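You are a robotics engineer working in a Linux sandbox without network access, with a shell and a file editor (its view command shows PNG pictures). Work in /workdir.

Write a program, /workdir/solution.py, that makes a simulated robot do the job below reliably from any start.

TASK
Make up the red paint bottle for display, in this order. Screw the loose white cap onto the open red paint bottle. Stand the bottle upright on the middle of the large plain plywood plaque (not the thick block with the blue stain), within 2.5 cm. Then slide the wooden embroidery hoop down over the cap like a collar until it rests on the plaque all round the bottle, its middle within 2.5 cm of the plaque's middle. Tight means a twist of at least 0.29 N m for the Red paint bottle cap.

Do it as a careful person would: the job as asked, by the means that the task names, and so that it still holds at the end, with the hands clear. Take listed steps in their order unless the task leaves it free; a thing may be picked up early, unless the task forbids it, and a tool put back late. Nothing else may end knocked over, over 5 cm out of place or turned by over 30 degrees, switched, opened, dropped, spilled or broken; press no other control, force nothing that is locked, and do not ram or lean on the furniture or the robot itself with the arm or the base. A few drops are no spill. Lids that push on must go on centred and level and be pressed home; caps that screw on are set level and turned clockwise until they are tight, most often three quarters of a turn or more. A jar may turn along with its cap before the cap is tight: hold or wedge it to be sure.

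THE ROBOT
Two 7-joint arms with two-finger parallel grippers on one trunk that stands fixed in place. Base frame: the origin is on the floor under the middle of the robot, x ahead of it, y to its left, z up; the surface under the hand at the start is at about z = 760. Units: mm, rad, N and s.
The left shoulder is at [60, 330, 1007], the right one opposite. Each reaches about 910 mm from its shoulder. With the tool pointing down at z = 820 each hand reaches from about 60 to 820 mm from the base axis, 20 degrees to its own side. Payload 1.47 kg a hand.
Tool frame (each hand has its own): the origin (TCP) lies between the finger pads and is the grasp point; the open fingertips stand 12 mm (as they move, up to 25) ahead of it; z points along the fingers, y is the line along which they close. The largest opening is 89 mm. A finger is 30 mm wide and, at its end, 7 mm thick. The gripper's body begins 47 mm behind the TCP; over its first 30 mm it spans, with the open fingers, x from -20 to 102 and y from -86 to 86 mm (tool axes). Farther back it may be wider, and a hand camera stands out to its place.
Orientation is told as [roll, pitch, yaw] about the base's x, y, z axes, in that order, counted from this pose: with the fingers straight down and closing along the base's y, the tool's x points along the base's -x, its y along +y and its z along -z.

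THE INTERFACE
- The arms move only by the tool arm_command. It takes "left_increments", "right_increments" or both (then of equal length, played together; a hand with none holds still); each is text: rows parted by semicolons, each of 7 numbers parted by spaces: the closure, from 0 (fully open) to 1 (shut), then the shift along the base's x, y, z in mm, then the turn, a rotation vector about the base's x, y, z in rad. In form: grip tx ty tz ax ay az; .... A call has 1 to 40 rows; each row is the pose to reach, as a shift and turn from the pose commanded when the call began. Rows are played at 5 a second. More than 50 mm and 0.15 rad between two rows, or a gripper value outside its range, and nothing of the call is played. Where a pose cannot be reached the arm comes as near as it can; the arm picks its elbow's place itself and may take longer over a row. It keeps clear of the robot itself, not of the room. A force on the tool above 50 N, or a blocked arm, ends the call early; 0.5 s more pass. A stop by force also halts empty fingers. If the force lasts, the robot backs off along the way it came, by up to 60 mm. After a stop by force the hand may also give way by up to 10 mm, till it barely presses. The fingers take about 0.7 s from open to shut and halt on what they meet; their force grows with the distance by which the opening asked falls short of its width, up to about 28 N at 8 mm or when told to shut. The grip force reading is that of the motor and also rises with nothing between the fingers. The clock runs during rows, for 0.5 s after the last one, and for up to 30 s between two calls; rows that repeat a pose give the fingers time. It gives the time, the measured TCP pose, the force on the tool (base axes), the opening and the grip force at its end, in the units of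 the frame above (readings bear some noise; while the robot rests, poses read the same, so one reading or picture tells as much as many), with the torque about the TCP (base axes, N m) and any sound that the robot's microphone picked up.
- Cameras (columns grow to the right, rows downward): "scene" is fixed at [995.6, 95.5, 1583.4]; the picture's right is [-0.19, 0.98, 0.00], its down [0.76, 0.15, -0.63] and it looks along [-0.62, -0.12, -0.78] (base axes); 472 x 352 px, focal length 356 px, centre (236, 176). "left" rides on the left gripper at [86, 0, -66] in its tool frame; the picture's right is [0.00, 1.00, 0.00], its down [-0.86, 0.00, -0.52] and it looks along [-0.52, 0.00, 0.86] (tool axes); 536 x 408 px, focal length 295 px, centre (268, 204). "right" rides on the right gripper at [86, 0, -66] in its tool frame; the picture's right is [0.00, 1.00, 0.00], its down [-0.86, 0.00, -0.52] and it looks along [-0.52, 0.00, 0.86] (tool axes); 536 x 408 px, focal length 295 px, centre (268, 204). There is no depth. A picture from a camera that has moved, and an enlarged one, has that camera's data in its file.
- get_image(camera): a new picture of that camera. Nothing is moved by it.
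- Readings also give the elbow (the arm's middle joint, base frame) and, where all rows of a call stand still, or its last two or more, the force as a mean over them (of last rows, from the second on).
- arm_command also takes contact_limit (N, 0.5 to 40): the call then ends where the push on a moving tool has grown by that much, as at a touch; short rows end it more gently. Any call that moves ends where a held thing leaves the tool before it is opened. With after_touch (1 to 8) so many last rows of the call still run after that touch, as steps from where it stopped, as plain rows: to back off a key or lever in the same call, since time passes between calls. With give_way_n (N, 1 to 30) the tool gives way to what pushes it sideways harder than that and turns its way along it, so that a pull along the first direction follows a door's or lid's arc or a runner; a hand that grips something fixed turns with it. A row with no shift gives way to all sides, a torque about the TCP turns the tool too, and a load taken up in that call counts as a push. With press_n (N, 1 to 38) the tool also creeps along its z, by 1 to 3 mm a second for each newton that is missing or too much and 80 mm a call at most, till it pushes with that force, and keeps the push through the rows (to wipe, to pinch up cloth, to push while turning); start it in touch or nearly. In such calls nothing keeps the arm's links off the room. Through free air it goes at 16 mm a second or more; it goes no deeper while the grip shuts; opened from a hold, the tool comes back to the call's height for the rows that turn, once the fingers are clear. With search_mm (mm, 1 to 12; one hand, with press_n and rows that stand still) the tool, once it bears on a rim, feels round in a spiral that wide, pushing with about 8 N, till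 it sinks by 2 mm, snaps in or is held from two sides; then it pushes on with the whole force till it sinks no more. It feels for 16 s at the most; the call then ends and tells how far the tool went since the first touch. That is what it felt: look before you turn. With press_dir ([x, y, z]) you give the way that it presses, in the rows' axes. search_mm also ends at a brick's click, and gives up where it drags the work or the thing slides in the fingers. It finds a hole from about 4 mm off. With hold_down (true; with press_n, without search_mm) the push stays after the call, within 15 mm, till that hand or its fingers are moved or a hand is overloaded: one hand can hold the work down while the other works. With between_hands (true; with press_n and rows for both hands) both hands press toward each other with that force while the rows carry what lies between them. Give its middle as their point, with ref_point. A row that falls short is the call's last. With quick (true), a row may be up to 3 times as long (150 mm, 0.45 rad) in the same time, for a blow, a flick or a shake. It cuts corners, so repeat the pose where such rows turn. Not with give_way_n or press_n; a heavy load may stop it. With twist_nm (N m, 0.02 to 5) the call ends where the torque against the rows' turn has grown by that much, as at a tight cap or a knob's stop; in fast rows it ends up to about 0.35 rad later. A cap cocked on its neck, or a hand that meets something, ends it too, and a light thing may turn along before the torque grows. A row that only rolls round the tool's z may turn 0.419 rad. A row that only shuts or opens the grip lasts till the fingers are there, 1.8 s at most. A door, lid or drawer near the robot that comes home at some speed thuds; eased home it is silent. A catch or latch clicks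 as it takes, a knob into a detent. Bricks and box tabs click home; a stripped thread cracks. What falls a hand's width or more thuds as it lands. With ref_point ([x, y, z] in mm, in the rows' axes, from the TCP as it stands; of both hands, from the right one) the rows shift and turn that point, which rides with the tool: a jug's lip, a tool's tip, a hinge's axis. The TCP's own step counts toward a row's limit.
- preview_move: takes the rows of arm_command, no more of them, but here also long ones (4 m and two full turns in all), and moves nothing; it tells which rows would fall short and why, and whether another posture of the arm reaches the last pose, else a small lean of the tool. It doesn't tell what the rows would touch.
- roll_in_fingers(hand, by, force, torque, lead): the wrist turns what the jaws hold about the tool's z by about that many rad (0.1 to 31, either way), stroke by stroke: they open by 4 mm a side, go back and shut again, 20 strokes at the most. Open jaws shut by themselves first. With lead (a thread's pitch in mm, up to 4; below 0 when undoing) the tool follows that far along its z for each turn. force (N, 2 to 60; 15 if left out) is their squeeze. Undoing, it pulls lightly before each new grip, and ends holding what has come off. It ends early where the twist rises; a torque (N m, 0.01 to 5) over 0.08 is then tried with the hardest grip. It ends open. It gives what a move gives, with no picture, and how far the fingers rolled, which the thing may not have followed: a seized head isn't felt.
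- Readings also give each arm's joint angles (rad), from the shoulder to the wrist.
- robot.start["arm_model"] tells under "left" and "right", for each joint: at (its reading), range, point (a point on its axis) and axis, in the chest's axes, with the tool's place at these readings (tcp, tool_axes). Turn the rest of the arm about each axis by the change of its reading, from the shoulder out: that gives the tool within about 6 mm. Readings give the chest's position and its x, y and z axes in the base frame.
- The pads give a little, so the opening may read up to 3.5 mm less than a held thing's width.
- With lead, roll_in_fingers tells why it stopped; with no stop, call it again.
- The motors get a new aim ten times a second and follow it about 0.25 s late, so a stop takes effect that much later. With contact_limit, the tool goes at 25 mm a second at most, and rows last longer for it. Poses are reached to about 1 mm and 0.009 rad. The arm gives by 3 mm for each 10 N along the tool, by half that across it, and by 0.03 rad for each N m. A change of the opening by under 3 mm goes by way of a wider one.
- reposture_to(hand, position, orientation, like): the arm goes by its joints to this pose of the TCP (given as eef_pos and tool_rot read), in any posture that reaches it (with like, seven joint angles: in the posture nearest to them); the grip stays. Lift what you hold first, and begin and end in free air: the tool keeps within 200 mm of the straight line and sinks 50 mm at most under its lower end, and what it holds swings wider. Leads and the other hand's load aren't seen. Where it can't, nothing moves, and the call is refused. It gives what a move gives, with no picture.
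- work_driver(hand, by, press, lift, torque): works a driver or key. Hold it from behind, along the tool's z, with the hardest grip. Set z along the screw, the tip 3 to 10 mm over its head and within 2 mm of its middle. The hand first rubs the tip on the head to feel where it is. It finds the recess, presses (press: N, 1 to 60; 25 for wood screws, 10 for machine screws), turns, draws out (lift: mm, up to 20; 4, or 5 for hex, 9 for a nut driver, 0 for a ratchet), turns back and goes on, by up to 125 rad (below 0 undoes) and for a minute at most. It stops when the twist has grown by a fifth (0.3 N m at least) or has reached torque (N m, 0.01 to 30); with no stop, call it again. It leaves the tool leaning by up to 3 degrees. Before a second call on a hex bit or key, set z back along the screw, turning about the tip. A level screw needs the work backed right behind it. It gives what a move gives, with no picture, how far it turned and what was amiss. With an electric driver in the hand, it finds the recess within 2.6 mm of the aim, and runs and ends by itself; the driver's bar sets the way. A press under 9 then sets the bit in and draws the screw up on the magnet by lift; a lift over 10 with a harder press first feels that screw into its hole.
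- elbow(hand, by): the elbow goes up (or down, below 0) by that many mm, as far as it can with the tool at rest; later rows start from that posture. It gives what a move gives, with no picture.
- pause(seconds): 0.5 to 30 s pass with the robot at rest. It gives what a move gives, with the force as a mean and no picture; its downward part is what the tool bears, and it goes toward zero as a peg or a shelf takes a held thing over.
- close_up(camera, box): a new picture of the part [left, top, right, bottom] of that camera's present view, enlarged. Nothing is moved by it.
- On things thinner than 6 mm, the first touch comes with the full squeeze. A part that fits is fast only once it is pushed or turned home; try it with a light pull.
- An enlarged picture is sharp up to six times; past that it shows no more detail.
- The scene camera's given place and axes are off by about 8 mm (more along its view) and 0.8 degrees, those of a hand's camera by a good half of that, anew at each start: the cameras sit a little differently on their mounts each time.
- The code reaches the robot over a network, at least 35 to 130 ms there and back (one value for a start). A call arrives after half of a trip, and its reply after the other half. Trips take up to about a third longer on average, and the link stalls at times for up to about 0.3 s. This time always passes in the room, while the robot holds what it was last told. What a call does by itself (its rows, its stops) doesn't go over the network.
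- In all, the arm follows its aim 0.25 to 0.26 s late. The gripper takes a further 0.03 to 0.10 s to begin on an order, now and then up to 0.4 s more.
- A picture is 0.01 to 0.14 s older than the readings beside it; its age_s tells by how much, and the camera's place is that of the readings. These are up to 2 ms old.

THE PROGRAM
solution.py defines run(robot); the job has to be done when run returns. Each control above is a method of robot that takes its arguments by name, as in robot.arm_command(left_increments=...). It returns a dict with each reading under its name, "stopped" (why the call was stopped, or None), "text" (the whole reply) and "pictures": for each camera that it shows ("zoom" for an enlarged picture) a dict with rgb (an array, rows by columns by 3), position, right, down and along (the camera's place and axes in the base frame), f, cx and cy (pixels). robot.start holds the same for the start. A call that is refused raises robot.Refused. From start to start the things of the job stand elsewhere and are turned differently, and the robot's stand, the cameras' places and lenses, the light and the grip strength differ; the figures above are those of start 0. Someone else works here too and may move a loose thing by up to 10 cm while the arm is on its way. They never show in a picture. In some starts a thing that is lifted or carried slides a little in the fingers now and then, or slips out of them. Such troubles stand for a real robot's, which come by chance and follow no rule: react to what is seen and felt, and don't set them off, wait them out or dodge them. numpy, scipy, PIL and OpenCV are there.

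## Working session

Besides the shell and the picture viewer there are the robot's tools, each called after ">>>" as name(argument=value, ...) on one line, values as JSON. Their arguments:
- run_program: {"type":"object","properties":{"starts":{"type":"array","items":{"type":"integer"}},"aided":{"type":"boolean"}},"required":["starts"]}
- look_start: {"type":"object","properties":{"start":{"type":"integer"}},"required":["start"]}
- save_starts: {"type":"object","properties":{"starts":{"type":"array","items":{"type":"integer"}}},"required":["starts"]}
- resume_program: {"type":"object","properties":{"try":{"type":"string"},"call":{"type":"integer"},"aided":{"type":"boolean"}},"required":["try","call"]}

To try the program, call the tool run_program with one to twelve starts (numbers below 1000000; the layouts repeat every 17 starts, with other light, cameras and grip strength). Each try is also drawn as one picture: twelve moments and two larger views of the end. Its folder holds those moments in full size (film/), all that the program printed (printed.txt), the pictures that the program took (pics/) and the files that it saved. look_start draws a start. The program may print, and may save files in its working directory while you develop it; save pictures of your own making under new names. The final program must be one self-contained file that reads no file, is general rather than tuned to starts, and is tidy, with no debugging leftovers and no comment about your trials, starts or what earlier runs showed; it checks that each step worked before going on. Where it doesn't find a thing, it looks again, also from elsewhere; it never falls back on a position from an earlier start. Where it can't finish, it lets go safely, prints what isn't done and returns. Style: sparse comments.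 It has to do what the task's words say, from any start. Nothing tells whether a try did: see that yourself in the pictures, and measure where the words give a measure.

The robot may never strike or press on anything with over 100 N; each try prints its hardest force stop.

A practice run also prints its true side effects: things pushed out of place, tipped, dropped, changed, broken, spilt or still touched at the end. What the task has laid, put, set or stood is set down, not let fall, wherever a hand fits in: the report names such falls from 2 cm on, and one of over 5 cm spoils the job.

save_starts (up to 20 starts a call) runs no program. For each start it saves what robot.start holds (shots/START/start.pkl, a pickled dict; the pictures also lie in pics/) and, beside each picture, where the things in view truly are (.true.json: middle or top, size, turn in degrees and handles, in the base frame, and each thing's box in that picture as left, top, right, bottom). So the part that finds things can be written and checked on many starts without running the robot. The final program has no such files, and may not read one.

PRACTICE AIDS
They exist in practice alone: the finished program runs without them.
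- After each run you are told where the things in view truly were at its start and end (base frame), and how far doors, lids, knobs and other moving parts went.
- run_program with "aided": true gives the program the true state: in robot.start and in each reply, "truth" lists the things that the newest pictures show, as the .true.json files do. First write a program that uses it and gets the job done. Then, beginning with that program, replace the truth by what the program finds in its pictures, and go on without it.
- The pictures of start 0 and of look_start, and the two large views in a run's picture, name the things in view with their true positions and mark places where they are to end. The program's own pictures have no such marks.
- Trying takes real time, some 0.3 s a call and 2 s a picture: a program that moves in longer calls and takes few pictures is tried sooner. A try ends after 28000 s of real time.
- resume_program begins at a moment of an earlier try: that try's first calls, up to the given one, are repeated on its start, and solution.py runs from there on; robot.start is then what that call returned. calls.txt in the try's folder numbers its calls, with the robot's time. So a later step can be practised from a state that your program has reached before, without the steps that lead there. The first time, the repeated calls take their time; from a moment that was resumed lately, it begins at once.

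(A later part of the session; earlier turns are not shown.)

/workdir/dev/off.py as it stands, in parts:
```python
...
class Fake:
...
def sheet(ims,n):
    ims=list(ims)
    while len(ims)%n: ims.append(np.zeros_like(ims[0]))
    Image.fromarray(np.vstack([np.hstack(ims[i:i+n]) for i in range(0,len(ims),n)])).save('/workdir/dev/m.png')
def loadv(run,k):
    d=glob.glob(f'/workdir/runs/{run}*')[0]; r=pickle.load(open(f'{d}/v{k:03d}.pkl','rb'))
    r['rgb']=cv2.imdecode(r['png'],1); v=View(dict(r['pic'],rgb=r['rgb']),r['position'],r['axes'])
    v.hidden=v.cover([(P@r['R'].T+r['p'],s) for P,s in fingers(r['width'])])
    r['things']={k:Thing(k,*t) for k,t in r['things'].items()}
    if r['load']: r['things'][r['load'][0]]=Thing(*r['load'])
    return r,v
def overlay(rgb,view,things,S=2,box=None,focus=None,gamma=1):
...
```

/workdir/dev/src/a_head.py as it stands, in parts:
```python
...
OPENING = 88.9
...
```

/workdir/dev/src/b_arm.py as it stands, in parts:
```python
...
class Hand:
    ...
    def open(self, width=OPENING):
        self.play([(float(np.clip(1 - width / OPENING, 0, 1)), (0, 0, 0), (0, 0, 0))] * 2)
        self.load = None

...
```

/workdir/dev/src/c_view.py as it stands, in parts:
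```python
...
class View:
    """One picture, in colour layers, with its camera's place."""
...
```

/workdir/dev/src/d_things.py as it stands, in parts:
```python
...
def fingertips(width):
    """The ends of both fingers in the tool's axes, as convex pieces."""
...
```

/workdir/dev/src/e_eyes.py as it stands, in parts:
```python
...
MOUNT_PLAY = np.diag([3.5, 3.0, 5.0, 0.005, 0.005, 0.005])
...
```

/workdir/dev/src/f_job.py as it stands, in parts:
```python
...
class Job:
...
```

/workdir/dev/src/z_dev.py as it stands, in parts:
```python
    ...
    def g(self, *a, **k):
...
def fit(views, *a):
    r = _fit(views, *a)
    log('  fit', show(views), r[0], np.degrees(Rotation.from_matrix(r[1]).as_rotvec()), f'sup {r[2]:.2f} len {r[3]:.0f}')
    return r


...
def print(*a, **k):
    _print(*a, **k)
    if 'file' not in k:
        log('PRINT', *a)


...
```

>>> run_program(starts=[18,19,20,21,22,23,24,25,26])

```text
start 18: the program ran to its end; ended at 322 s after 215 calls; force stops 0; side effects: none; picture: runs/022_start18/film.png
truly, at the start (base frame, mm): red paint bottle middle [485.0, -155.0, 803.0], turned -135.0 degrees; plywood plaque middle [712.0, -116.0, 764.0], turned -176.0 degrees; embroidery hoop middle [610.0, 253.0, 765.0], turned -176.0 degrees; Red paint bottle cap middle [570.0, -200.0, 767.0], turned -90.0 degrees
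truly, at the end (base frame, mm): red paint bottle middle [712.0, -113.0, 812.0], turned -147.0 degrees; plywood plaque middle [712.0, -116.0, 764.0], turned -176.0 degrees; embroidery hoop middle [707.0, -121.0, 774.0], turned 149.0 degrees; rubber stamp middle [690.0, -435.0, 774.0], turned -104.0 degrees
Trouble: the hoop slipped out of the fingers.
Trouble: the hoop slipped out of the fingers.
The bottle is capped, stands on the plaque and wears the hoop.

start 19: the program ran to its end; ended at 249 s after 158 calls; force stops 0; side effects: none; picture: runs/022_start19/film.png
truly, at the start (base frame, mm): red paint bottle middle [440.0, -83.0, 803.0], turned 163.0 degrees; plywood plaque middle [823.0, -105.0, 764.0], turned -136.0 degrees; embroidery hoop middle [610.0, 81.0, 765.0], turned -6.0 degrees; Red paint bottle cap middle [570.0, -150.0, 767.0], turned -90.0 degrees
truly, at the end (base frame, mm): red paint bottle middle [822.0, -102.0, 812.0], turned -146.0 degrees; plywood plaque middle [823.0, -105.0, 764.0], turned -136.0 degrees; embroidery hoop middle [821.0, -102.0, 774.0], turned 10.0 degrees; rubber stamp middle [690.0, -385.0, 774.0], turned -104.0 degrees; plywood tag middle [700.0, -510.0, 762.0], turned -109.0 degrees
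The bottle is capped, stands on the plaque and wears the hoop.

start 20: the program ran to its end; ended at 289 s after 202 calls; force stops 0; side effects: none; picture: runs/022_start20/film.png
truly, at the start (base frame, mm): red paint bottle middle [313.0, -48.0, 803.0], turned 60.0 degrees; plywood plaque middle [745.0, 1.0, 764.0], turned -164.0 degrees; embroidery hoop middle [317.0, 153.0, 765.0], turned -148.0 degrees; Red paint bottle cap middle [370.0, -150.0, 767.0], turned -90.0 degrees; cream mount board middle [500.0, -250.0, 761.0], turned -81.0 degrees; brad tin lid middle [606.0, 222.0, 777.0], turned -138.0 degrees; rubber stamp middle [490.0, -385.0, 774.0], turned -104.0 degrees; round brad tin middle [606.0, 222.0, 769.0], turned -138.0 degrees; grey mount board middle [595.0, -250.0, 761.0], turned -97.0 degrees
truly, at the end (base frame, mm): red paint bottle middle [744.0, 0.0, 812.0], turned 122.0 degrees; plywood plaque middle [745.0, 1.0, 764.0], turned -164.0 degrees; embroidery hoop middle [744.0, 0.0, 774.0], turned 141.0 degrees; rubber stamp middle [490.0, -385.0, 774.0], turned -104.0 degrees; plywood tag middle [500.0, -510.0, 762.0], turned -109.0 degrees; flower brad card middle [600.0, 469.0, 764.0], turned -90.0 degrees; small plywood blank middle [610.0, -504.0, 778.0], turned -65.0 degrees; ink pad middle [620.0, -385.0, 768.0], turned -90.0 degrees; small plywood blank middle [609.0, -503.0, 766.0], turned -55.0 degrees; cream mount board middle [500.0, -250.0, 761.0], turned -81.0 degrees; metal letter card middle [647.0, 372.0, 774.0], turned -131.0 degrees; striped brad card middle [633.0, 430.0, 766.0], turned 127.0 degrees; keepsake brad card middle [648.0, 365.0, 768.0], turned 80.0 degrees; airmail envelope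 pack middle [648.0, 315.0, 768.0], turned -156.0 degrees; heart key charm middle [669.0, 570.0, 791.0], turned -76.0 degrees; empty floral clip pack middle [663.0, 509.0, 762.0], turned -62.0 degrees
truly, parts that move: right chest buckle turns from 170 (shut) to 0 (open) degrees: 22 at the start, 22 to 22 on the way, 22 at the end; right chest handle turns from -50 (shut) to 78 (open) degrees: 70 at the start, 70 to 70 on the way, 70 at the end; charm organiser lid turns from 0 (shut) to 165 (open) degrees: -0 at the start, -0 to -0 on the way, -0 at the end; press lever turns from 0 (shut) to 95 (open) degrees: -0 at the start, -0 to -0 on the way, -0 at the end
Trouble: the hoop is not where it was.
The bottle is capped, stands on the plaque and wears the hoop.

start 21: the program ran to its end; ended at 233 s after 159 calls; force stops 0; side effects: none; picture: runs/022_start21/film.png
truly, at the start (base frame, mm): red paint bottle middle [474.0, -111.0, 803.0], turned 92.0 degrees; plywood plaque middle [629.0, 101.0, 764.0], turned -114.0 degrees; embroidery hoop middle [473.0, 322.0, 765.0], turned 72.0 degrees; Red paint bottle cap middle [520.0, -200.0, 767.0], turned -90.0 degrees; cream mount board middle [650.0, -300.0, 761.0], turned -81.0 degrees
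truly, at the end (base frame, mm): red paint bottle middle [629.0, 98.0, 812.0], turned 116.0 degrees; plywood plaque middle [629.0, 101.0, 764.0], turned -114.0 degrees; embroidery hoop middle [625.0, 102.0, 774.0], turned 81.0 degrees; rubber stamp middle [640.0, -435.0, 774.0], turned -104.0 degrees; plywood tag middle [650.0, -560.0, 762.0], turned -109.0 degrees; cream mount board middle [650.0, -300.0, 761.0], turned -81.0 degrees; charm organiser right clip middle [705.0, 541.0, 788.0], turned to -0.0 degrees (shut 0.0, open 100.0)
truly, parts that move: right chest buckle turns from 170 (shut) to 0 (open) degrees: 22 at the start, 22 to 22 on the way, 22 at the end; charm organiser right clip turns from 0 (shut) to 100 (open) degrees: -0 at the start, -0 to -0 on the way, -0 at the end
The bottle is capped, stands on the plaque and wears the hoop.

start 22: the program ran to its end; ended at 279 s after 185 calls; force stops 0; side effects: none; picture: runs/022_start22/film.png
truly, at the start (base frame, mm): red paint bottle middle [444.0, -175.0, 803.0], turned -4.0 degrees; plywood plaque middle [759.0, -68.0, 764.0], turned -100.0 degrees; embroidery hoop middle [557.0, 254.0, 765.0], turned -70.0 degrees; Red paint bottle cap middle [570.0, -150.0, 767.0], turned -90.0 degrees
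truly, at the end (base frame, mm): red paint bottle middle [759.0, -68.0, 812.0], turned -22.0 degrees; plywood plaque middle [759.0, -67.0, 764.0], turned -101.0 degrees; embroidery hoop middle [760.0, -72.0, 774.0], turned -150.0 degrees; rubber stamp middle [690.0, -385.0, 774.0], turned -104.0 degrees; plywood tag middle [700.0, -510.0, 762.0], turned -109.0 degrees
truly, parts that move: charm organiser right clip turns from 0 (shut) to 100 (open) degrees: -0 at the start, -0 to -0 on the way, -0 at the end; right chest buckle turns from 170 (shut) to 0 (open) degrees: 22 at the start, 22 to 22 on the way, 22 at the end
Trouble: the hoop is not where it was.
The bottle is capped, stands on the plaque and wears the hoop.

start 23: the program ran to its end; ended at 252 s after 157 calls; force stops 0; side effects: none; picture: runs/022_start23/film.png
truly, at the start (base frame, mm): red paint bottle middle [450.0, -169.0, 803.0], turned -16.0 degrees; plywood plaque middle [818.0, 8.0, 764.0], turned 140.0 degrees; embroidery hoop middle [463.0, 135.0, 765.0], turned -17.0 degrees; Red paint bottle cap middle [570.0, -150.0, 767.0], turned -90.0 degrees; cream mount board middle [700.0, -250.0, 761.0], turned -81.0 degrees; rubber stamp middle [690.0, -385.0, 774.0], turned -104.0 degrees
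truly, at the end (base frame, mm): red paint bottle middle [818.0, 8.0, 812.0], turned 12.0 degrees; plywood plaque middle [818.0, 8.0, 764.0], turned 140.0 degrees; embroidery hoop middle [820.0, 9.0, 774.0], turned -95.0 degrees; rubber stamp middle [690.0, -385.0, 774.0], turned -104.0 degrees; plywood tag middle [700.0, -510.0, 762.0], turned -109.0 degrees
truly, parts that move: right chest buckle turns from 170 (shut) to 0 (open) degrees: 22 at the start, 22 to 22 on the way, 22 at the end
The bottle is capped, stands on the plaque and wears the hoop.

start 24: the program ran to its end; ended at 318 s after 227 calls; force stops 0; side effects: none; picture: runs/022_start24/film.png
truly, at the start (base frame, mm): red paint bottle middle [291.0, 7.0, 803.0], turned 170.0 degrees; plywood plaque middle [721.0, 22.0, 764.0], turned 175.0 degrees; embroidery hoop middle [381.0, 175.0, 765.0], turned -102.0 degrees; Red paint bottle cap middle [370.0, -150.0, 767.0], turned -90.0 degrees; brad middle [583.0, 219.0, 768.0], turned -72.0 degrees; brad tin lid middle [606.0, 222.0, 777.0], turned -138.0 degrees; brad middle [600.0, 199.0, 768.0], turned 75.0 degrees; round brad tin middle [606.0, 222.0, 769.0], turned -138.0 degrees; cream mount board middle [500.0, -250.0, 761.0], turned -81.0 degrees; airmail envelope pack middle [648.0, 315.0, 768.0], turned -156.0 degrees; green brad card middle [676.0, 257.0, 763.0], turned -151.0 degrees; single brad card middle [703.0, 218.0, 762.0], turned -81.0 degrees; yarn pompom middle [803.0, 222.0, 917.0], turned -91.0 degrees; metal letter card middle [647.0, 372.0, 774.0], turned -131.0 degrees; keepsake brad card middle [648.0, 365.0, 768.0], turned 80.0 degrees; grey mount board middle [595.0, -250.0, 761.0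], turned -97.0 degrees
truly, at the end (base frame, mm): red paint bottle middle [721.0, 23.0, 812.0], turned -172.0 degrees; plywood plaque middle [721.0, 22.0, 764.0], turned 175.0 degrees; embroidery hoop middle [720.0, 18.0, 774.0], turned -166.0 degrees; rubber stamp middle [490.0, -385.0, 774.0], turned -104.0 degrees; plywood tag middle [500.0, -510.0, 762.0], turned -109.0 degrees; flower brad card middle [600.0, 469.0, 764.0], turned -90.0 degrees; small plywood blank middle [610.0, -504.0, 778.0], turned -65.0 degrees; ink pad middle [620.0, -385.0, 768.0], turned -90.0 degrees; small plywood blank middle [609.0, -503.0, 766.0], turned -55.0 degrees; cream mount board middle [500.0, -250.0, 761.0], turned -81.0 degrees; metal letter card middle [647.0, 372.0, 774.0], turned -131.0 degrees; striped brad card middle [633.0, 430.0, 766.0], turned 127.0 degrees; keepsake brad card middle [648.0, 365.0, 768.0], turned 80.0 degrees; airmail envelope pack middle [648.0, 315.0, 768.0], turned -156.0 degrees; heart key charm middle [669.0, 570.0, 791.0], turned -76.0 degrees; empty floral clip pack middle [663.0, 509.0, 762.0], turned -62.0 degrees
truly, parts that move: charm organiser lid turns from 0 (shut) to 165 (open) degrees: -0 at the start, -0 to -0 on the way, -0 at the end; right chest buckle turns from 170 (shut) to 0 (open) degrees: 22 at the start, 22 to 22 on the way, 22 at the end; right chest handle turns from -50 (shut) to 78 (open) degrees: 70 at the start, 70 to 70 on the way, 70 at the end; charm organiser right clip turns from 0 (shut) to 100 (open) degrees: -0 at the start, -0 to -0 on the way, -0 at the end
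Trouble: the hoop slipped out of the fingers.
Trouble: the hoop slipped out of the fingers.
The bottle is capped, stands on the plaque and wears the hoop.

start 25: the program ran to its end; ended at 826 s after 625 calls; force stops 0; side effects: paint bottle tipped; picture: runs/022_start25/film.png
truly, at the start (base frame, mm): red paint bottle middle [466.0, -177.0, 803.0], turned -43.0 degrees; plywood plaque middle [720.0, -137.0, 764.0], turned -116.0 degrees; embroidery hoop middle [607.0, 352.0, 765.0], turned -2.0 degrees; Red paint bottle cap middle [570.0, -200.0, 767.0], turned -90.0 degrees
truly, at the end (base frame, mm): plywood plaque middle [720.0, -137.0, 764.0], turned -116.0 degrees; embroidery hoop middle [607.0, 352.0, 765.0], turned -2.0 degrees; Red paint bottle cap middle [532.0, -199.0, 767.0], turned -84.0 degrees; rubber stamp middle [690.0, -435.0, 774.0], turned -104.0 degrees
truly, parts that move: press lever turns from 0 (shut) to 95 (open) degrees: -0 at the start, -0 to -0 on the way, -0 at the end; right chest handle turns from -50 (shut) to 78 (open) degrees: 70 at the start, 70 to 70 on the way, 70 at the end
Trouble: the bottle is not as it was.
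Trouble: the bottle is not as it was.
Trouble: the bottle is not as it was.
Trouble: the bottle is not as it was.
Trouble: the bottle is not as it was.
Trouble: the bottle is not as it was.
Trouble: the cap slipped out of the fingers.
Trouble: the bottle is not as it was.
Trouble: the bottle is not as it was.
Trouble: the bottle is not where it was.
Trouble: the bottle is not where it was.
Stopped because no hand can bring the bottle within easy reach. Not done: screwing on the cap, standing the bottle on the plaque, laying the hoop round it.

start 26: the program ran to its end; ended at 263 s after 180 calls; force stops 0; side effects: none; picture: runs/022_start26/film.png
truly, at the start (base frame, mm): red paint bottle middle [575.0, 99.0, 803.0], turned -28.0 degrees; plywood plaque middle [808.0, -61.0, 764.0], turned -113.0 degrees; embroidery hoop middle [556.0, 252.0, 765.0], turned -19.0 degrees; Red paint bottle cap middle [620.0, -100.0, 767.0], turned -90.0 degrees; cream mount board middle [750.0, -200.0, 761.0], turned -81.0 degrees
truly, at the end (base frame, mm): red paint bottle middle [802.0, -58.0, 812.0], turned -22.0 degrees; plywood plaque middle [808.0, -61.0, 764.0], turned -113.0 degrees; embroidery hoop middle [810.0, -58.0, 774.0], turned -30.0 degrees
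truly, parts that move: UV lamp tray slides from 0 (shut) to 108 (open) mm: 0 at the start, 0 to 0 on the way, 0 at the end
Trouble: the hoop is not where it was.
The bottle is capped, stands on the plaque and wears the hoop.
```

```bash
cd /workdir; grep -v "find =" runs/022_start25/log.txt | cut -c1-170 | head -90
```

```text
   0.0 #  0  survey
   1.1 #  2     fit (view) [ -5.7   7.7 -11.3] [ 0.1 -0.1 -0.2] sup 0.57 len 85
   1.1 #  3     fit (view) [8.3 3.6 4.6] [-0.9  0.2 -0.1] sup 0.97 len 177
   1.1 #  4    search = <bottle [ 467.9 -178.9  802. ] tilt0 yaw0> bottle
   1.1 #  4       fit (v2r) [-1.4 -1.4  0. ] [0. 0. 0.] sup 0.86 len 182
   1.1 #  4    locate = True (v2r,<bottle [ 466.5 -180.3  802. ] tilt0 yaw0>)
   1.1 #  4    search = <plaque [ 722.8 -140.7  764.5] tilt0 yaw60> plaque
   1.1 #  4       fit (v2r) [-0.8 -0.9  0. ] [0.  0.  3.6] sup 1.00 len 353
   1.1 #  4    locate = True (v2r,<plaque [ 722.1 -141.6  764.5] tilt0 yaw64>)
   1.1 #  4    search = <hoop [622.  366.1 764.9] tilt0 yaw0> hoop
   1.1 #  4       fit (v1l) [-2.4 -0.7  0. ] [0. 0. 0.] sup 0.62 len 849
   1.1 #  4    locate = True (v1l,<hoop [619.6 365.4 764.9] tilt0 yaw88>)
   1.1 #  4    search = <cap [ 582.5 -197.5  767. ] tilt0 yaw0> cap
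   1.1 #  4       fit (v2r) [-0.5  0.4  0. ] [0. 0. 0.] sup 0.96 len 129
   1.1 #  4    locate = True (v2r,<cap [ 570.6 -204.   767. ] tilt0 yaw0>)
   1.1 #  4  cap_bottle
   1.1 #  4   capping = Capping(1.21 az-90 pick-50) 
  13.1 #  5   hold_bottle -1.57 [ 0.9  0.8 -0.3  1.9  2.2  1.3 -2.6]
  17.0 #  7    confirm bottle left 30
  18.0 #  9       fit (view) [-7.4  7.3 -5.5] [-0.2 -0.1 -0.1] sup 0.64 len 115
  18.0 #  9        fit (v3l) [-10.7   9.1   0. ] [0. 0. 0.] sup 0.55 len 184
  18.0 #  9        fit (v3l) [-0.  -0.9  0. ] [0. 0. 0.] sup 0.96 len 183
  18.0 #  9     locate = True (v3l,<bottle [ 456.5 -164.9  802. ] tilt0 yaw0>)
  19.7 # 10    confirm bottle left 10
  20.8 # 12       fit (view) [-7.5  7.5 -5.4] [-0.2 -0.1 -0.1] sup 0.65 len 117
  20.8 # 12        fit (v4l) [-0.7 -1.5  0. ] [0. 0. 0.] sup 0.57 len 210
  20.8 # 12     locate = True (v4l,<bottle [ 455.8 -166.4  802. ] tilt0 yaw0>)
  24.4 # 14    confirm bottle left 8
  25.4 # 16       fit (view) [-7.   7.5 -5.6] [-0.3 -0.1 -0. ] sup 0.64 len 114
  25.4 # 16        fit (v5l) [ 0.2 -0.8  0. ] [0. 0. 0.] sup 0.81 len 183
  25.4 # 16     locate = True (v5l,<bottle [ 455.9 -167.2  802. ] tilt0 yaw0>)
  29.8 # 20    shut = True (38.10,[ 456.  -157.3  806.9])
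  29.8 # 20   fetch_cap Capping(1.21 az-90 pick-50)
  36.4 # 23    confirm cap right 20
  37.5 # 25        fit (v6r) [ 0.5 -0.2  0. ] [0. 0. 0.] sup 0.90 len 136
  37.5 # 25        fit (v6r) [-1.5  0.6  0. ] [ 0.  0. -2.] sup 0.54 len 116
  37.5 # 25        fit (v6r) [ 0.3 -0.7  0. ] [0.  0.  3.3] sup 0.51 len 109
  37.5 # 25        fit (v6r) [ 1.7 -0.1  0. ] [ 0.  0. -2.] sup 0.57 len 112
  37.5 # 25        fit (v6r) [ 0.8 -0.2  0. ] [ 0.   0.  -0.4] sup 0.43 len 108
  37.5 # 25        fit (v6r) [-0.1  1.3  0. ] [0.  0.  3.6] sup 0.49 len 112
  37.5 # 25        fit (v6r) [ 0.9 -0.5  0. ] [ 0.   0.  -0.9] sup 0.53 len 109
  37.5 # 25        fit (v6r) [1.6 0.1 0. ] [ 0.   0.  -1.7] sup 0.47 len 113
  37.5 # 25        fit (v6r) [-2.4  1.9  0. ] [ 0.   0.  -0.7] sup 0.56 len 116
  37.5 # 25        fit (v6r) [-1.8  1.3  0. ] [0. 0. 0.] sup 0.10 len 162
  37.5 # 25     locate = True (v6r,<cap [ 570.1 -199.   767. ] tilt0 yaw0>)
  37.5 # 25    take_cap <cap [ 570.1 -199.   767. ] tilt0 yaw0> M
  43.5 # 28     shut = True (28.60,[ 570.6 -198.7  787.2])
  43.5 # 28    haul right [ 456.  -167.2  787.2] M 16
  43.5 # 28     draw_near right [ 456.  -167.2  787.2] M 16
  51.0 # 33    confirm bottle right 8
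  52.0 # 35        fit (v7r) [  0.5 -10.8   0. ] [0. 0. 0.] sup 0.69 len 165
  52.0 # 35     locate = True (v7r,<bottle [ 456.5 -178.   802. ] tilt0 yaw0>)
  52.0 # 35  PRINT Trouble: the bottle is not as it was.
  52.0 # 35  let_go
  52.0 # 35   haul right [ 570.6 -198.7  787.2] M 20
  52.0 # 35    draw_near right [ 570.6 -198.7  787.2] M 20
  56.0 # 37   put_down right 787.20
  61.5 # 39      ! arm_command right stopped in row 8 (right hand): the force on the tool changed by as much as  [ 570.7 -199.8  787.3] [-0.5 -0.1  0.3] []
  81.4 # 52  survey
  82.5 # 54     fit (view) [-8.8  7.9 11.1] [ 0.   0.  -0.1] sup 0.43 len 173
  82.5 # 56       fit (v9r) [-4.5 -0.8  0. ] [0. 0. 0.] sup 0.93 len 198
  82.5 # 56    locate = True (v9r,<bottle [ 456.5 -178.   802. ] tilt0 yaw0>)
  82.5 # 56   look_around bottle
  86.9 # 60      fit (view) [-8.6  7.9 11.2] [ 0.   0.  -0.1] sup 0.40 len 173
  86.9 # 62        fit (v11r) [-1.5 -0.6  0. ] [0. 0. 0.] sup 0.74 len 165
  86.9 # 62     locate = True (v11r,<bottle [ 455.  -178.6  802. ] tilt0 yaw0>)
  91.3 # 66     fit (view) [-8.7  7.8 11.3] [ 0.   0.  -0.1] sup 0.41 len 172
  91.3 # 68       fit (v13r) [-7.8  6.   0. ] [0.  0.  0.7] sup 1.00 len 337
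  91.3 # 68    locate = True (v13r,<plaque [ 714.3 -135.5  764.5] tilt0 yaw64>)
  91.3 # 68       fit (v12l) [-17.2  -2.2   0. ] [0. 0. 0.] sup 0.19 len 838
  91.3 # 68       fit (v12l) [-0.9  0.4  0. ] [0. 0. 0.] sup 0.97 len 873
  91.3 # 68    locate = True (v12l,<hoop [590.  354.8 764.9] tilt0 yaw88>)
  91.3 # 68       fit (v13r) [-0.4 -0.4  0. ] [0. 0. 0.] sup 0.96 len 133
  91.3 # 68    locate = True (v13r,<cap [ 566.3 -200.   767. ] tilt0 yaw0>)
  91.3 # 68  cap_bottle
  91.3 # 68   capping = Capping(1.37 az-90 pick-70) 
  91.3 # 68   hold_bottle -1.57 [ 1.   0.7 -0.3  2.   2.2  1.3 -2.6]
  95.8 # 70    confirm bottle left 30
  96.9 # 72       fit (view) [-7.4  7.6 -5.9] [-0.2 -0.1 -0.1] sup 0.62 len 116
  96.9 # 72        fit (v14l) [-8.6 12.   0. ] [0. 0. 0.] sup 0.93 len 182
  96.9 # 72     locate = True (v14l,<bottle [ 446.4 -166.6  802. ] tilt0 yaw0>)
  98.5 # 73    confirm bottle left 10
  99.6 # 75       fit (view) [-7.5  7.5 -5.8] [-0.2 -0.1 -0.1] sup 0.68 len 117
  99.6 # 75        fit (v15l) [-0.5 -1.3  0. ] [0. 0. 0.] sup 0.58 len 211
  99.6 # 75     locate = True (v15l,<bottle [ 445.9 -167.9  802. ] tilt0 yaw0>)
 103.2 # 77    confirm bottle left 8
 104.2 # 79       fit (view) [-7.4  7.6 -5.5] [-0.3 -0.1 -0. ] sup 0.66 len 116
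 104.2 # 79        fit (v16l) [ 0.3 -0.9  0. ] [0. 0. 0.] sup 0.78 len 182
 104.2 # 79     locate = True (v16l,<bottle [ 446.2 -168.7  802. ] tilt0 yaw0>)
 108.6 # 83    shut = True (37.60,[ 446.3 -158.5  805.9])
```

View /workdir/runs/022_start25/film.png

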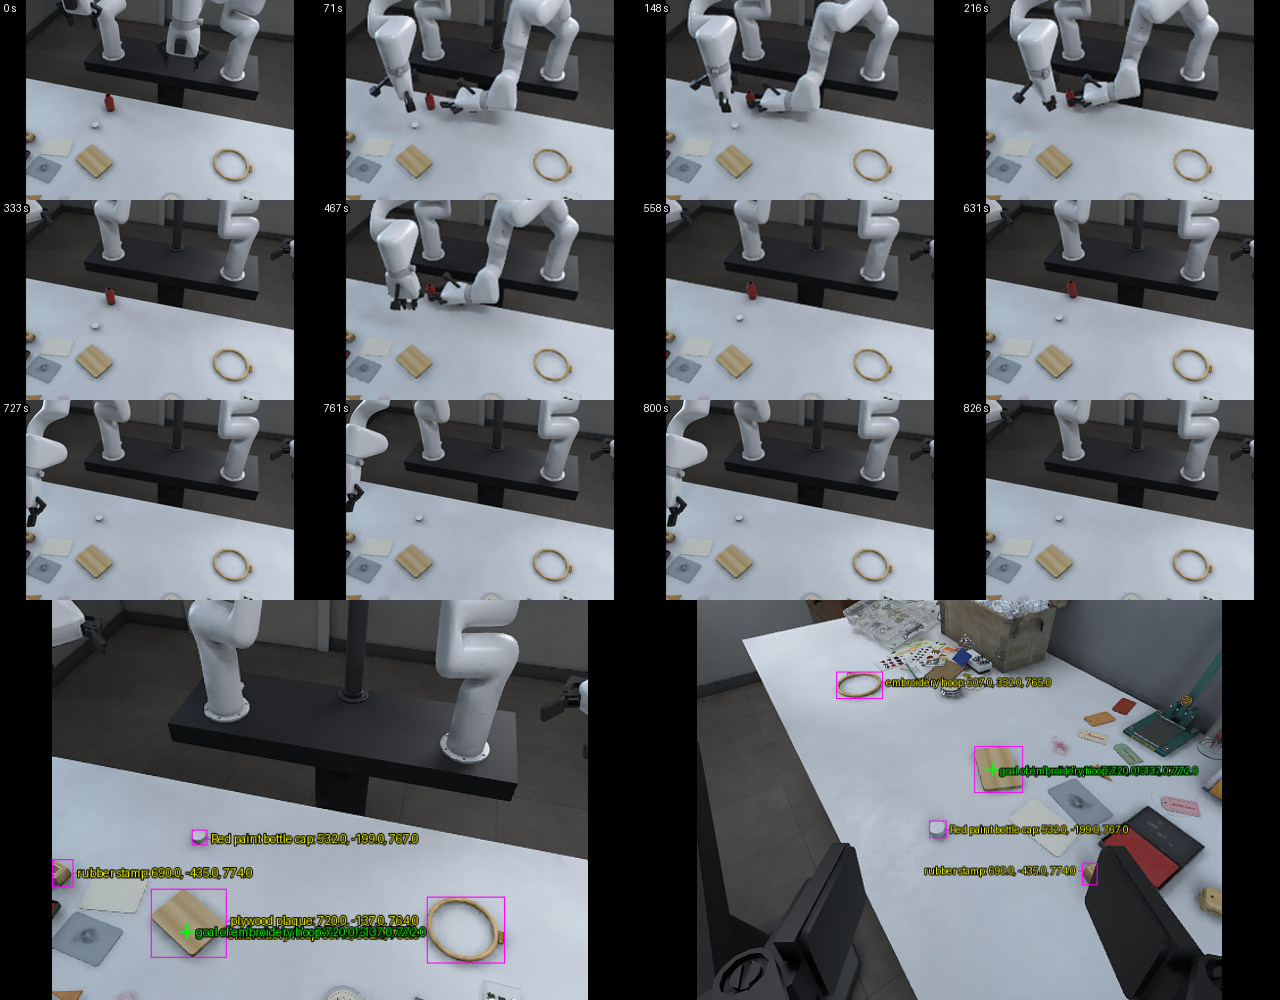

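```bash
cd /workdir; cat > dev/t.py <<'E'
exec(open('/workdir/dev/off.py').read())
ims=[]
for k in (1,3,5,2):
    r,v=loadv('022_start25',k)
    pic=dict(r['pic'],rgb=r['rgb']); g=View(pic)
    place,axes=r['R'].T@(g.position-r['p']),g.axes@r['R']
    print(k,place,pic['f'],pic['cx'],pic['cy'],r['width'])
    view=View(pic,place,axes)
    class T: pieces=fingertips(OPENING)
    ims.append(overlay(r['rgb'],view,[T],1))
sheet(ims,2)
E
python dev/t.py; grep -h "fit (view)" runs/02[12]*/log.txt runs/017*/log.txt | grep -v "sup 0.[0-6]" | cut -c12-100 | awk '{$1=$1};1' | head -70
```

```text
1 [ 87.1   0.5 -65.3] 294.8 268.0 204.0 88.9
3 [ 85.4    0.16 -66.14] 294.8 268.0 204.0 88.9
5 [ 85.81   0.33 -66.12] 294.8 268.0 204.0 88.9
2 [ 90.    -1.17 -63.4 ] 294.8 268.0 204.0 88.8
fit (view) [-3.7 1. 1. ] [ 0.1 -0.2 -0.2] sup 0.99 len 148
fit (view) [2.6 1.8 0.9] [-0.2 0. -0. ] sup 1.00 len 165
fit (view) [0.8 0.5 0.1] [ 0. 0. -0.] sup 0.99 len 156
fit (view) [ 4.8 0.5 -4.4] [ 0. 0.1 -0.1] sup 0.95 len 150
fit (view) [ 5.2 3.4 -4.6] [-0.5 0.2 0.1] sup 1.00 len 152
fit (view) [ 0.8 -2.2 7.8] [-0. 0. 0.1] sup 0.95 len 183
fit (view) [ 1.7 2.6 -1.5] [ 0.3 -0.1 -0.3] sup 0.99 len 153
fit (view) [-1.4 4.2 3.9] [-0.2 -0.2 -0.3] sup 1.00 len 161
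fit (view) [-2.2 4. 6.2] [-0.7 -0. 0.1] sup 0.99 len 168
fit (view) [-2.3 2.6 4. ] [-0.6 -0.1 0. ] sup 0.99 len 165
fit (view) [ 7. 0.1 -1.5] [-0.1 0.4 0.2] sup 1.00 len 166
fit (view) [ 6.1 1.2 -4.9] [ 0.2 0.2 -0.3] sup 0.99 len 152
fit (view) [ 1.7 -2.1 -1. ] [ 0.3 -0.1 0. ] sup 0.99 len 154
fit (view) [ 7.4 -0. -6.8] [ 0.2 0.5 -0.2] sup 1.00 len 160
fit (view) [ 0.3 2.2 -0.4] [ 0.2 -0.1 -0.3] sup 0.99 len 153
fit (view) [-0.2 2.7 2.8] [-0.6 -0.2 -0.1] sup 0.99 len 159
fit (view) [ 1.1 -4.1 -2.9] [ 0.4 -0. 0.3] sup 1.00 len 147
fit (view) [ 2.4 2.1 -2.9] [-0.6 0.1 0. ] sup 0.96 len 154
fit (view) [-2.7 -0.5 -5.1] [ 0.2 -0.2 -0.1] sup 0.98 len 125
fit (view) [ 0.9 0. -6. ] [ 0. -0.2 -0. ] sup 0.98 len 136
fit (view) [1.5 0. 1.9] [0.1 0. 0.3] sup 0.99 len 166
fit (view) [ 3.5 2.6 -11.4] [-0.2 0. 0. ] sup 0.98 len 121
fit (view) [-1.1 5.7 -5.1] [-0.6 -0.1 0.3] sup 0.99 len 131
fit (view) [ 1.5 0.6 -1.1] [ 0.3 -0.1 -0.1] sup 1.00 len 150
fit (view) [8.3 3.6 4.6] [-0.9 0.2 -0.1] sup 0.97 len 177
fit (view) [-7.9 7.7 -5.6] [-0.4 -0.1 -0. ] sup 0.71 len 114
fit (view) [-7.6 7.3 -4.7] [ 0.2 -0.1 -0.4] sup 0.73 len 121
fit (view) [-7.6 7.3 -4.7] [ 0.2 -0.1 -0.4] sup 0.73 len 121
fit (view) [-7.6 7.3 -4.7] [ 0.2 -0.1 -0.4] sup 0.73 len 121
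fit (view) [-1.7 0.2 1.8] [-0.3 -0.2 0.2] sup 1.00 len 156
fit (view) [ 1.6 -0.1 -1.2] [ 0. -0. 0.1] sup 0.98 len 156
fit (view) [-0.5 0.1 -0.9] [ 0. -0.2 -0.1] sup 0.99 len 150
fit (view) [ 1.7 -0.4 -8.5] [ 0.1 -0.1 -0. ] sup 0.97 len 128
fit (view) [ 0.4 -0.4 0.6] [ 0.5 -0.2 -0.2] sup 1.00 len 158
fit (view) [-2.9 1. -2.2] [-0.1 -0.2 -0.2] sup 0.96 len 137
fit (view) [0.8 0.5 0.1] [ 0. 0. -0.] sup 0.99 len 156
fit (view) [ 4.8 0.5 -4.4] [ 0. 0.1 -0. ] sup 0.97 len 150
fit (view) [-1.1 -2.8 6.2] [ 0.6 -0.1 0.2] sup 0.99 len 171
fit (view) [ 0.5 3.1 -5.5] [-0.4 -0.1 0. ] sup 0.97 len 130
fit (view) [-2.9 -5.7 5.5] [ 0.1 -0.2 0.5] sup 0.97 len 165
fit (view) [-1.6 -0.9 -2.1] [ 0. -0.1 0.1] sup 0.99 len 146
fit (view) [-2.2 4. 6.2] [-0.7 -0. 0.1] sup 0.99 len 168
fit (view) [-2.3 2.6 4. ] [-0.6 -0.1 0. ] sup 0.99 len 165
```

View /workdir/dev/m.png

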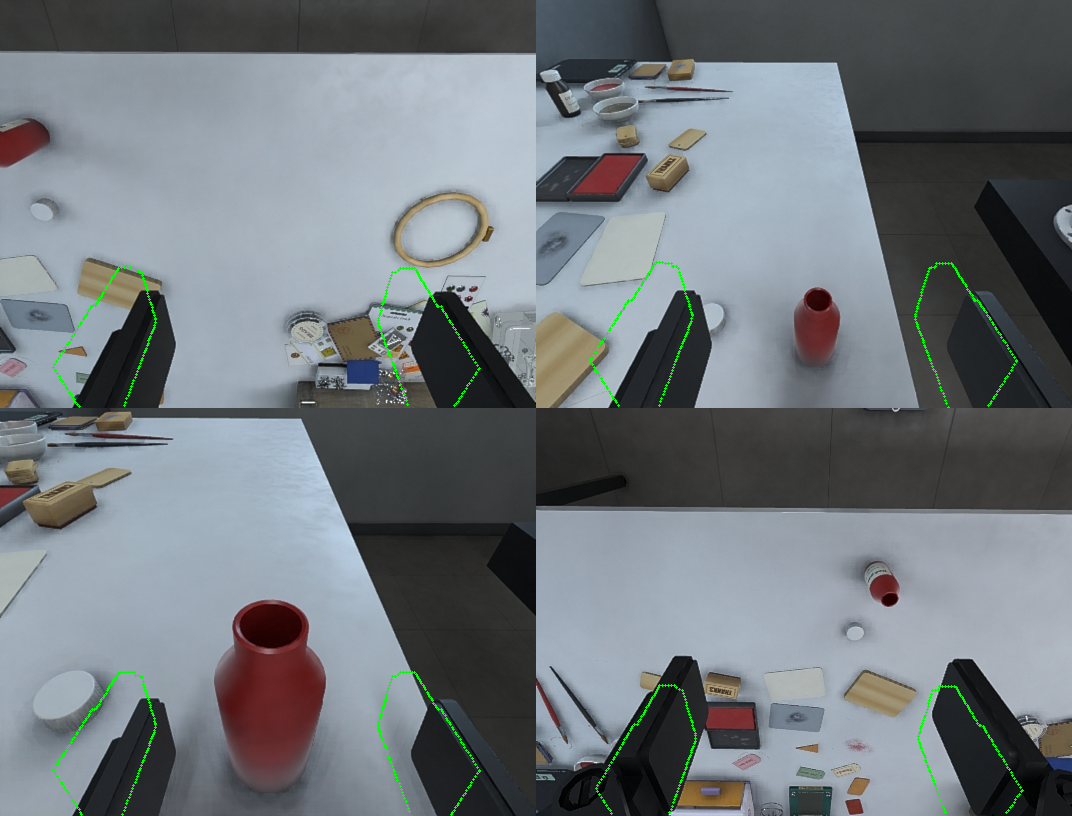

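>>> save_starts(starts=[25,1000,1001,1002,1003,1004,1005,1006,1007,1008,1009,1010,1011,1012,1013,1014,1015,1016,1017,1018])

```text
shots/25: start.pkl, pics/000_scene.true.json, pics/000_right.true.json, pics/000_left.true.json
shots/1000: start.pkl, pics/000_scene.true.json, pics/000_right.true.json, pics/000_left.true.json
shots/1001: start.pkl, pics/000_scene.true.json, pics/000_right.true.json, pics/000_left.true.json
shots/1002: start.pkl, pics/000_scene.true.json, pics/000_right.true.json, pics/000_left.true.json
shots/1003: start.pkl, pics/000_scene.true.json, pics/000_right.true.json, pics/000_left.true.json
shots/1004: start.pkl, pics/000_scene.true.json, pics/000_right.true.json, pics/000_left.true.json
shots/1005: start.pkl, pics/000_scene.true.json, pics/000_right.true.json, pics/000_left.true.json
shots/1006: start.pkl, pics/000_scene.true.json, pics/000_right.true.json, pics/000_left.true.json
shots/1007: start.pkl, pics/000_scene.true.json, pics/000_right.true.json, pics/000_left.true.json
shots/1008: start.pkl, pics/000_scene.true.json, pics/000_right.true.json, pics/000_left.true.json
shots/1009: start.pkl, pics/000_scene.true.json, pics/000_right.true.json, pics/000_left.true.json
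shots/1010: start.pkl, pics/000_scene.true.json, pics/000_right.true.json, pics/000_left.true.json
shots/1011: start.pkl, pics/000_scene.true.json, pics/000_right.true.json, pics/000_left.true.json
shots/1012: start.pkl, pics/000_scene.true.json, pics/000_right.true.json, pics/000_left.true.json
shots/1013: start.pkl, pics/000_scene.true.json, pics/000_right.true.json, pics/000_left.true.json
shots/1014: start.pkl, pics/000_scene.true.json, pics/000_right.true.json, pics/000_left.true.json
shots/1015: start.pkl, pics/000_scene.true.json, pics/000_right.true.json, pics/000_left.true.json
shots/1016: start.pkl, pics/000_scene.true.json, pics/000_right.true.json, pics/000_left.true.json
shots/1017: start.pkl, pics/000_scene.true.json, pics/000_right.true.json, pics/000_left.true.json
shots/1018: start.pkl, pics/000_scene.true.json, pics/000_right.true.json, pics/000_left.true.json
```

```bash
cd /workdir; ls shots | tr '\n' ' '; cat dev/starttest.py; du -sh shots runs; df -h /workdir | tail -1
```

```text
0 1 10 1000 1001 1002 1003 1004 1005 1006 1007 1008 1009 1010 1011 1012 1013 1014 1015 1016 1017 1018 11 12 13 14 15 16 2 25 3 4 5 6 7 8 9 exec(open('/workdir/dev/off.py').read())
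for n in map(int,sys.argv[1:]):
    job=Job(Fake(n)); T={t['name']:t for f in glob.glob(f'/workdir/shots/{n}/**/*.true.json',recursive=True) for t in (lambda j:j if isinstance(j,list) else j['things'])(json.load(open(f)))}
    V=job.eyes.all_views(); o=[]
    for k in KINDS:
        ok=job.eyes.find(V,k); t=job.things.get(k)
        o.append(f"{k[:3]} {int(ok)} {t and round(apart(t.middle,T[NAMES[k]]['centre']))} {t and round(np.degrees(t.tilt))}")
    print(n,' | '.join(o))
92M	shots
3.0G	runs
/dev/vda        252G  4.5G   77G   6% /
```

>>> save_starts(starts=[1019,1020,1021,1022,1023,1024,1025,1026,1027,1028,1029,1030,1031,1032,1033,1034,1035,1036,1037,1038])

```text
shots/1019: start.pkl, pics/000_scene.true.json, pics/000_right.true.json, pics/000_left.true.json
shots/1020: start.pkl, pics/000_scene.true.json, pics/000_right.true.json, pics/000_left.true.json
shots/1021: start.pkl, pics/000_scene.true.json, pics/000_right.true.json, pics/000_left.true.json
shots/1022: start.pkl, pics/000_scene.true.json, pics/000_right.true.json, pics/000_left.true.json
shots/1023: start.pkl, pics/000_scene.true.json, pics/000_right.true.json, pics/000_left.true.json
shots/1024: start.pkl, pics/000_scene.true.json, pics/000_right.true.json, pics/000_left.true.json
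shots/1025: start.pkl, pics/000_scene.true.json, pics/000_right.true.json, pics/000_left.true.json
shots/1026: start.pkl, pics/000_scene.true.json, pics/000_right.true.json, pics/000_left.true.json
shots/1027: start.pkl, pics/000_scene.true.json, pics/000_right.true.json, pics/000_left.true.json
shots/1028: start.pkl, pics/000_scene.true.json, pics/000_right.true.json, pics/000_left.true.json
shots/1029: start.pkl, pics/000_scene.true.json, pics/000_right.true.json, pics/000_left.true.json
shots/1030: start.pkl, pics/000_scene.true.json, pics/000_right.true.json, pics/000_left.true.json
shots/1031: start.pkl, pics/000_scene.true.json, pics/000_right.true.json, pics/000_left.true.json
shots/1032: start.pkl, pics/000_scene.true.json, pics/000_right.true.json, pics/000_left.true.json
shots/1033: start.pkl, pics/000_scene.true.json, pics/000_right.true.json, pics/000_left.true.json
shots/1034: start.pkl, pics/000_scene.true.json, pics/000_right.true.json, pics/000_left.true.json
shots/1035: start.pkl, pics/000_scene.true.json, pics/000_right.true.json, pics/000_left.true.json
shots/1036: start.pkl, pics/000_scene.true.json, pics/000_right.true.json, pics/000_left.true.json
shots/1037: start.pkl, pics/000_scene.true.json, pics/000_right.true.json, pics/000_left.true.json
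shots/1038: start.pkl, pics/000_scene.true.json, pics/000_right.true.json, pics/000_left.true.json
```

>>> save_starts(starts=[1039,1040,1041,1042,1043,1044,1045,1046,1047,1048,1049,1050,1051,1052,1053,1054,1055,1056,1057,1058])

```text
shots/1039: start.pkl, pics/000_scene.true.json, pics/000_right.true.json, pics/000_left.true.json
shots/1040: start.pkl, pics/000_scene.true.json, pics/000_right.true.json, pics/000_left.true.json
shots/1041: start.pkl, pics/000_scene.true.json, pics/000_right.true.json, pics/000_left.true.json
shots/1042: start.pkl, pics/000_scene.true.json, pics/000_right.true.json, pics/000_left.true.json
shots/1043: start.pkl, pics/000_scene.true.json, pics/000_right.true.json, pics/000_left.true.json
shots/1044: start.pkl, pics/000_scene.true.json, pics/000_right.true.json, pics/000_left.true.json
shots/1045: start.pkl, pics/000_scene.true.json, pics/000_right.true.json, pics/000_left.true.json
shots/1046: start.pkl, pics/000_scene.true.json, pics/000_right.true.json, pics/000_left.true.json
shots/1047: start.pkl, pics/000_scene.true.json, pics/000_right.true.json, pics/000_left.true.json
shots/1048: start.pkl, pics/000_scene.true.json, pics/000_right.true.json, pics/000_left.true.json
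shots/1049: start.pkl, pics/000_scene.true.json, pics/000_right.true.json, pics/000_left.true.json
shots/1050: start.pkl, pics/000_scene.true.json, pics/000_right.true.json, pics/000_left.true.json
shots/1051: start.pkl, pics/000_scene.true.json, pics/000_right.true.json, pics/000_left.true.json
shots/1052: start.pkl, pics/000_scene.true.json, pics/000_right.true.json, pics/000_left.true.json
shots/1053: start.pkl, pics/000_scene.true.json, pics/000_right.true.json, pics/000_left.true.json
shots/1054: start.pkl, pics/000_scene.true.json, pics/000_right.true.json, pics/000_left.true.json
shots/1055: start.pkl, pics/000_scene.true.json, pics/000_right.true.json, pics/000_left.true.json
shots/1056: start.pkl, pics/000_scene.true.json, pics/000_right.true.json, pics/000_left.true.json
shots/1057: start.pkl, pics/000_scene.true.json, pics/000_right.true.json, pics/000_left.true.json
shots/1058: start.pkl, pics/000_scene.true.json, pics/000_right.true.json, pics/000_left.true.json
```

>>> save_starts(starts=[1059,1060,1061,1062,1063,1064,1065,1066,1067,1068,1069,1070,1071,1072,1073,1074,1075,1076,1077,1078])

```text
shots/1059: start.pkl, pics/000_scene.true.json, pics/000_right.true.json, pics/000_left.true.json
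shots/1060: start.pkl, pics/000_scene.true.json, pics/000_right.true.json, pics/000_left.true.json
shots/1061: start.pkl, pics/000_scene.true.json, pics/000_right.true.json, pics/000_left.true.json
shots/1062: start.pkl, pics/000_scene.true.json, pics/000_right.true.json, pics/000_left.true.json
shots/1063: start.pkl, pics/000_scene.true.json, pics/000_right.true.json, pics/000_left.true.json
shots/1064: start.pkl, pics/000_scene.true.json, pics/000_right.true.json, pics/000_left.true.json
shots/1065: start.pkl, pics/000_scene.true.json, pics/000_right.true.json, pics/000_left.true.json
shots/1066: start.pkl, pics/000_scene.true.json, pics/000_right.true.json, pics/000_left.true.json
shots/1067: start.pkl, pics/000_scene.true.json, pics/000_right.true.json, pics/000_left.true.json
shots/1068: start.pkl, pics/000_scene.true.json, pics/000_right.true.json, pics/000_left.true.json
shots/1069: start.pkl, pics/000_scene.true.json, pics/000_right.true.json, pics/000_left.true.json
shots/1070: start.pkl, pics/000_scene.true.json, pics/000_right.true.json, pics/000_left.true.json
shots/1071: start.pkl, pics/000_scene.true.json, pics/000_right.true.json, pics/000_left.true.json
shots/1072: start.pkl, pics/000_scene.true.json, pics/000_right.true.json, pics/000_left.true.json
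shots/1073: start.pkl, pics/000_scene.true.json, pics/000_right.true.json, pics/000_left.true.json
shots/1074: start.pkl, pics/000_scene.true.json, pics/000_right.true.json, pics/000_left.true.json
shots/1075: start.pkl, pics/000_scene.true.json, pics/000_right.true.json, pics/000_left.true.json
shots/1076: start.pkl, pics/000_scene.true.json, pics/000_right.true.json, pics/000_left.true.json
shots/1077: start.pkl, pics/000_scene.true.json, pics/000_right.true.json, pics/000_left.true.json
shots/1078: start.pkl, pics/000_scene.true.json, pics/000_right.true.json, pics/000_left.true.json
```

>>> save_starts(starts=[1079,1080,1081,1082,1083,1084,1085,1086,1087,1088,1089,1090,1091,1092,1093,1094,1095,1096,1097,1098])

```text
shots/1079: start.pkl, pics/000_scene.true.json, pics/000_right.true.json, pics/000_left.true.json
shots/1080: start.pkl, pics/000_scene.true.json, pics/000_right.true.json, pics/000_left.true.json
shots/1081: start.pkl, pics/000_scene.true.json, pics/000_right.true.json, pics/000_left.true.json
shots/1082: start.pkl, pics/000_scene.true.json, pics/000_right.true.json, pics/000_left.true.json
shots/1083: start.pkl, pics/000_scene.true.json, pics/000_right.true.json, pics/000_left.true.json
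shots/1084: start.pkl, pics/000_scene.true.json, pics/000_right.true.json, pics/000_left.true.json
shots/1085: start.pkl, pics/000_scene.true.json, pics/000_right.true.json, pics/000_left.true.json
shots/1086: start.pkl, pics/000_scene.true.json, pics/000_right.true.json, pics/000_left.true.json
shots/1087: start.pkl, pics/000_scene.true.json, pics/000_right.true.json, pics/000_left.true.json
shots/1088: start.pkl, pics/000_scene.true.json, pics/000_right.true.json, pics/000_left.true.json
shots/1089: start.pkl, pics/000_scene.true.json, pics/000_right.true.json, pics/000_left.true.json
shots/1090: start.pkl, pics/000_scene.true.json, pics/000_right.true.json, pics/000_left.true.json
shots/1091: start.pkl, pics/000_scene.true.json, pics/000_right.true.json, pics/000_left.true.json
shots/1092: start.pkl, pics/000_scene.true.json, pics/000_right.true.json, pics/000_left.true.json
shots/1093: start.pkl, pics/000_scene.true.json, pics/000_right.true.json, pics/000_left.true.json
shots/1094: start.pkl, pics/000_scene.true.json, pics/000_right.true.json, pics/000_left.true.json
shots/1095: start.pkl, pics/000_scene.true.json, pics/000_right.true.json, pics/000_left.true.json
shots/1096: start.pkl, pics/000_scene.true.json, pics/000_right.true.json, pics/000_left.true.json
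shots/1097: start.pkl, pics/000_scene.true.json, pics/000_right.true.json, pics/000_left.true.json
shots/1098: start.pkl, pics/000_scene.true.json, pics/000_right.true.json, pics/000_left.true.json
```

```bash
cd /workdir; cat > dev/mounttest.py <<'E'
exec(open('/workdir/dev/off.py').read())
import os
S=sorted(map(int,os.listdir('/workdir/shots')))
plays={'old':MOUNT_PLAY,'1.5':1.5*MOUNT_PLAY,'2':2*MOUNT_PLAY}
res={k:[] for k in plays}
for n in S:
    job=Job(Fake(n))
    for hand in job.hands:
        pic=job.link.now['pictures'][hand.name]; g=View(pic)
        place,axes=hand.R.T@(g.position-hand.p),g.axes@hand.R
        view=View(pic,place,axes); view.hidden[int(0.86*len(view.hidden)):]=1
        o=[]
        for k,P in plays.items():
            sh,R,sup,L=fit([view],[view.hidden],fingertips(OPENING),place,P)
            res[k].append([*sh,sup,L]); o.append(f'{k} {sh} {np.degrees(Rotation.from_matrix(R).as_rotvec())} {sup:.2f} {L:.0f}')
        if min(r[-1][3] for r in res.values())<0.9: print(n,hand.name,' | '.join(o))
for k,r in res.items():
    r=np.array(r); print(k,len(r),'mean',r.mean(0),'sd',r.std(0),'fails',(r[:,3]<0.8).sum(),'max',np.abs(r[:,:3]).max(0))
E
time python dev/mounttest.py
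```

```text
25 left old [ -5.79   7.67 -11.15] [ 0.02 -0.12 -0.19] 0.57 85 | 1.5 [ -2.07   9.8  -11.81] [ 0.   -0.18 -0.17] 0.45 90 | 2 [ -4.17   6.51 -13.07] [ 0.28 -0.11 -0.32] 0.55 80
1035 right old [-8.81 -6.94 -1.68] [ 0.06 -0.15 -0.09] 0.87 125 | 1.5 [-8.73 -7.21 -1.57] [ 0.   -0.23 -0.2 ] 0.88 124 | 2 [-8.64 -7.43 -1.46] [-0.05 -0.31 -0.29] 0.88 124
1071 right old [-7.97 -6.3   2.16] [ 0.08 -0.23  0.09] 0.89 145 | 1.5 [-7.74 -6.14  2.45] [ 0.14 -0.42  0.13] 0.91 144 | 2 [-7.49 -5.99  2.78] [ 0.18 -0.64  0.18] 0.93 145
1095 left old [  8.41  -3.23 -11.12] [-0.09  0.17  0.26] 0.75 139 | 1.5 [ 11.49  -1.43 -14.47] [-0.15  0.34  0.09] 0.89 137 | 2 [ 11.15  -1.1  -14.82] [-0.05  0.6   0.18] 0.97 138
1098 left old [-2.92  7.15  8.44] [-0.28  0.15 -0.29] 0.53 177 | 1.5 [1.28 7.14 3.05] [-1.35  0.14 -0.62] 1.00 169 | 2 [1.56 6.05 3.52] [-1.7  -0.13 -0.95] 0.99 170
old 234 mean [  0.61   0.21   0.01   0.98 155.74] sd [ 3.24  2.27  4.91  0.05 14.68] fails 3 max [ 8.81  7.67 15.58]
1.5 234 mean [  0.71   0.21   0.05   0.98 155.65] sd [ 3.11  2.12  5.03  0.04 14.61] fails 1 max [11.49  9.8  15.74]
2 234 mean [  0.75   0.18   0.13   0.98 155.58] sd [ 3.    1.94  5.15  0.03 14.85] fails 1 max [11.15  7.43 15.89]
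real	0m46.785s
user	1m23.241s
sys	0m1.536s
```

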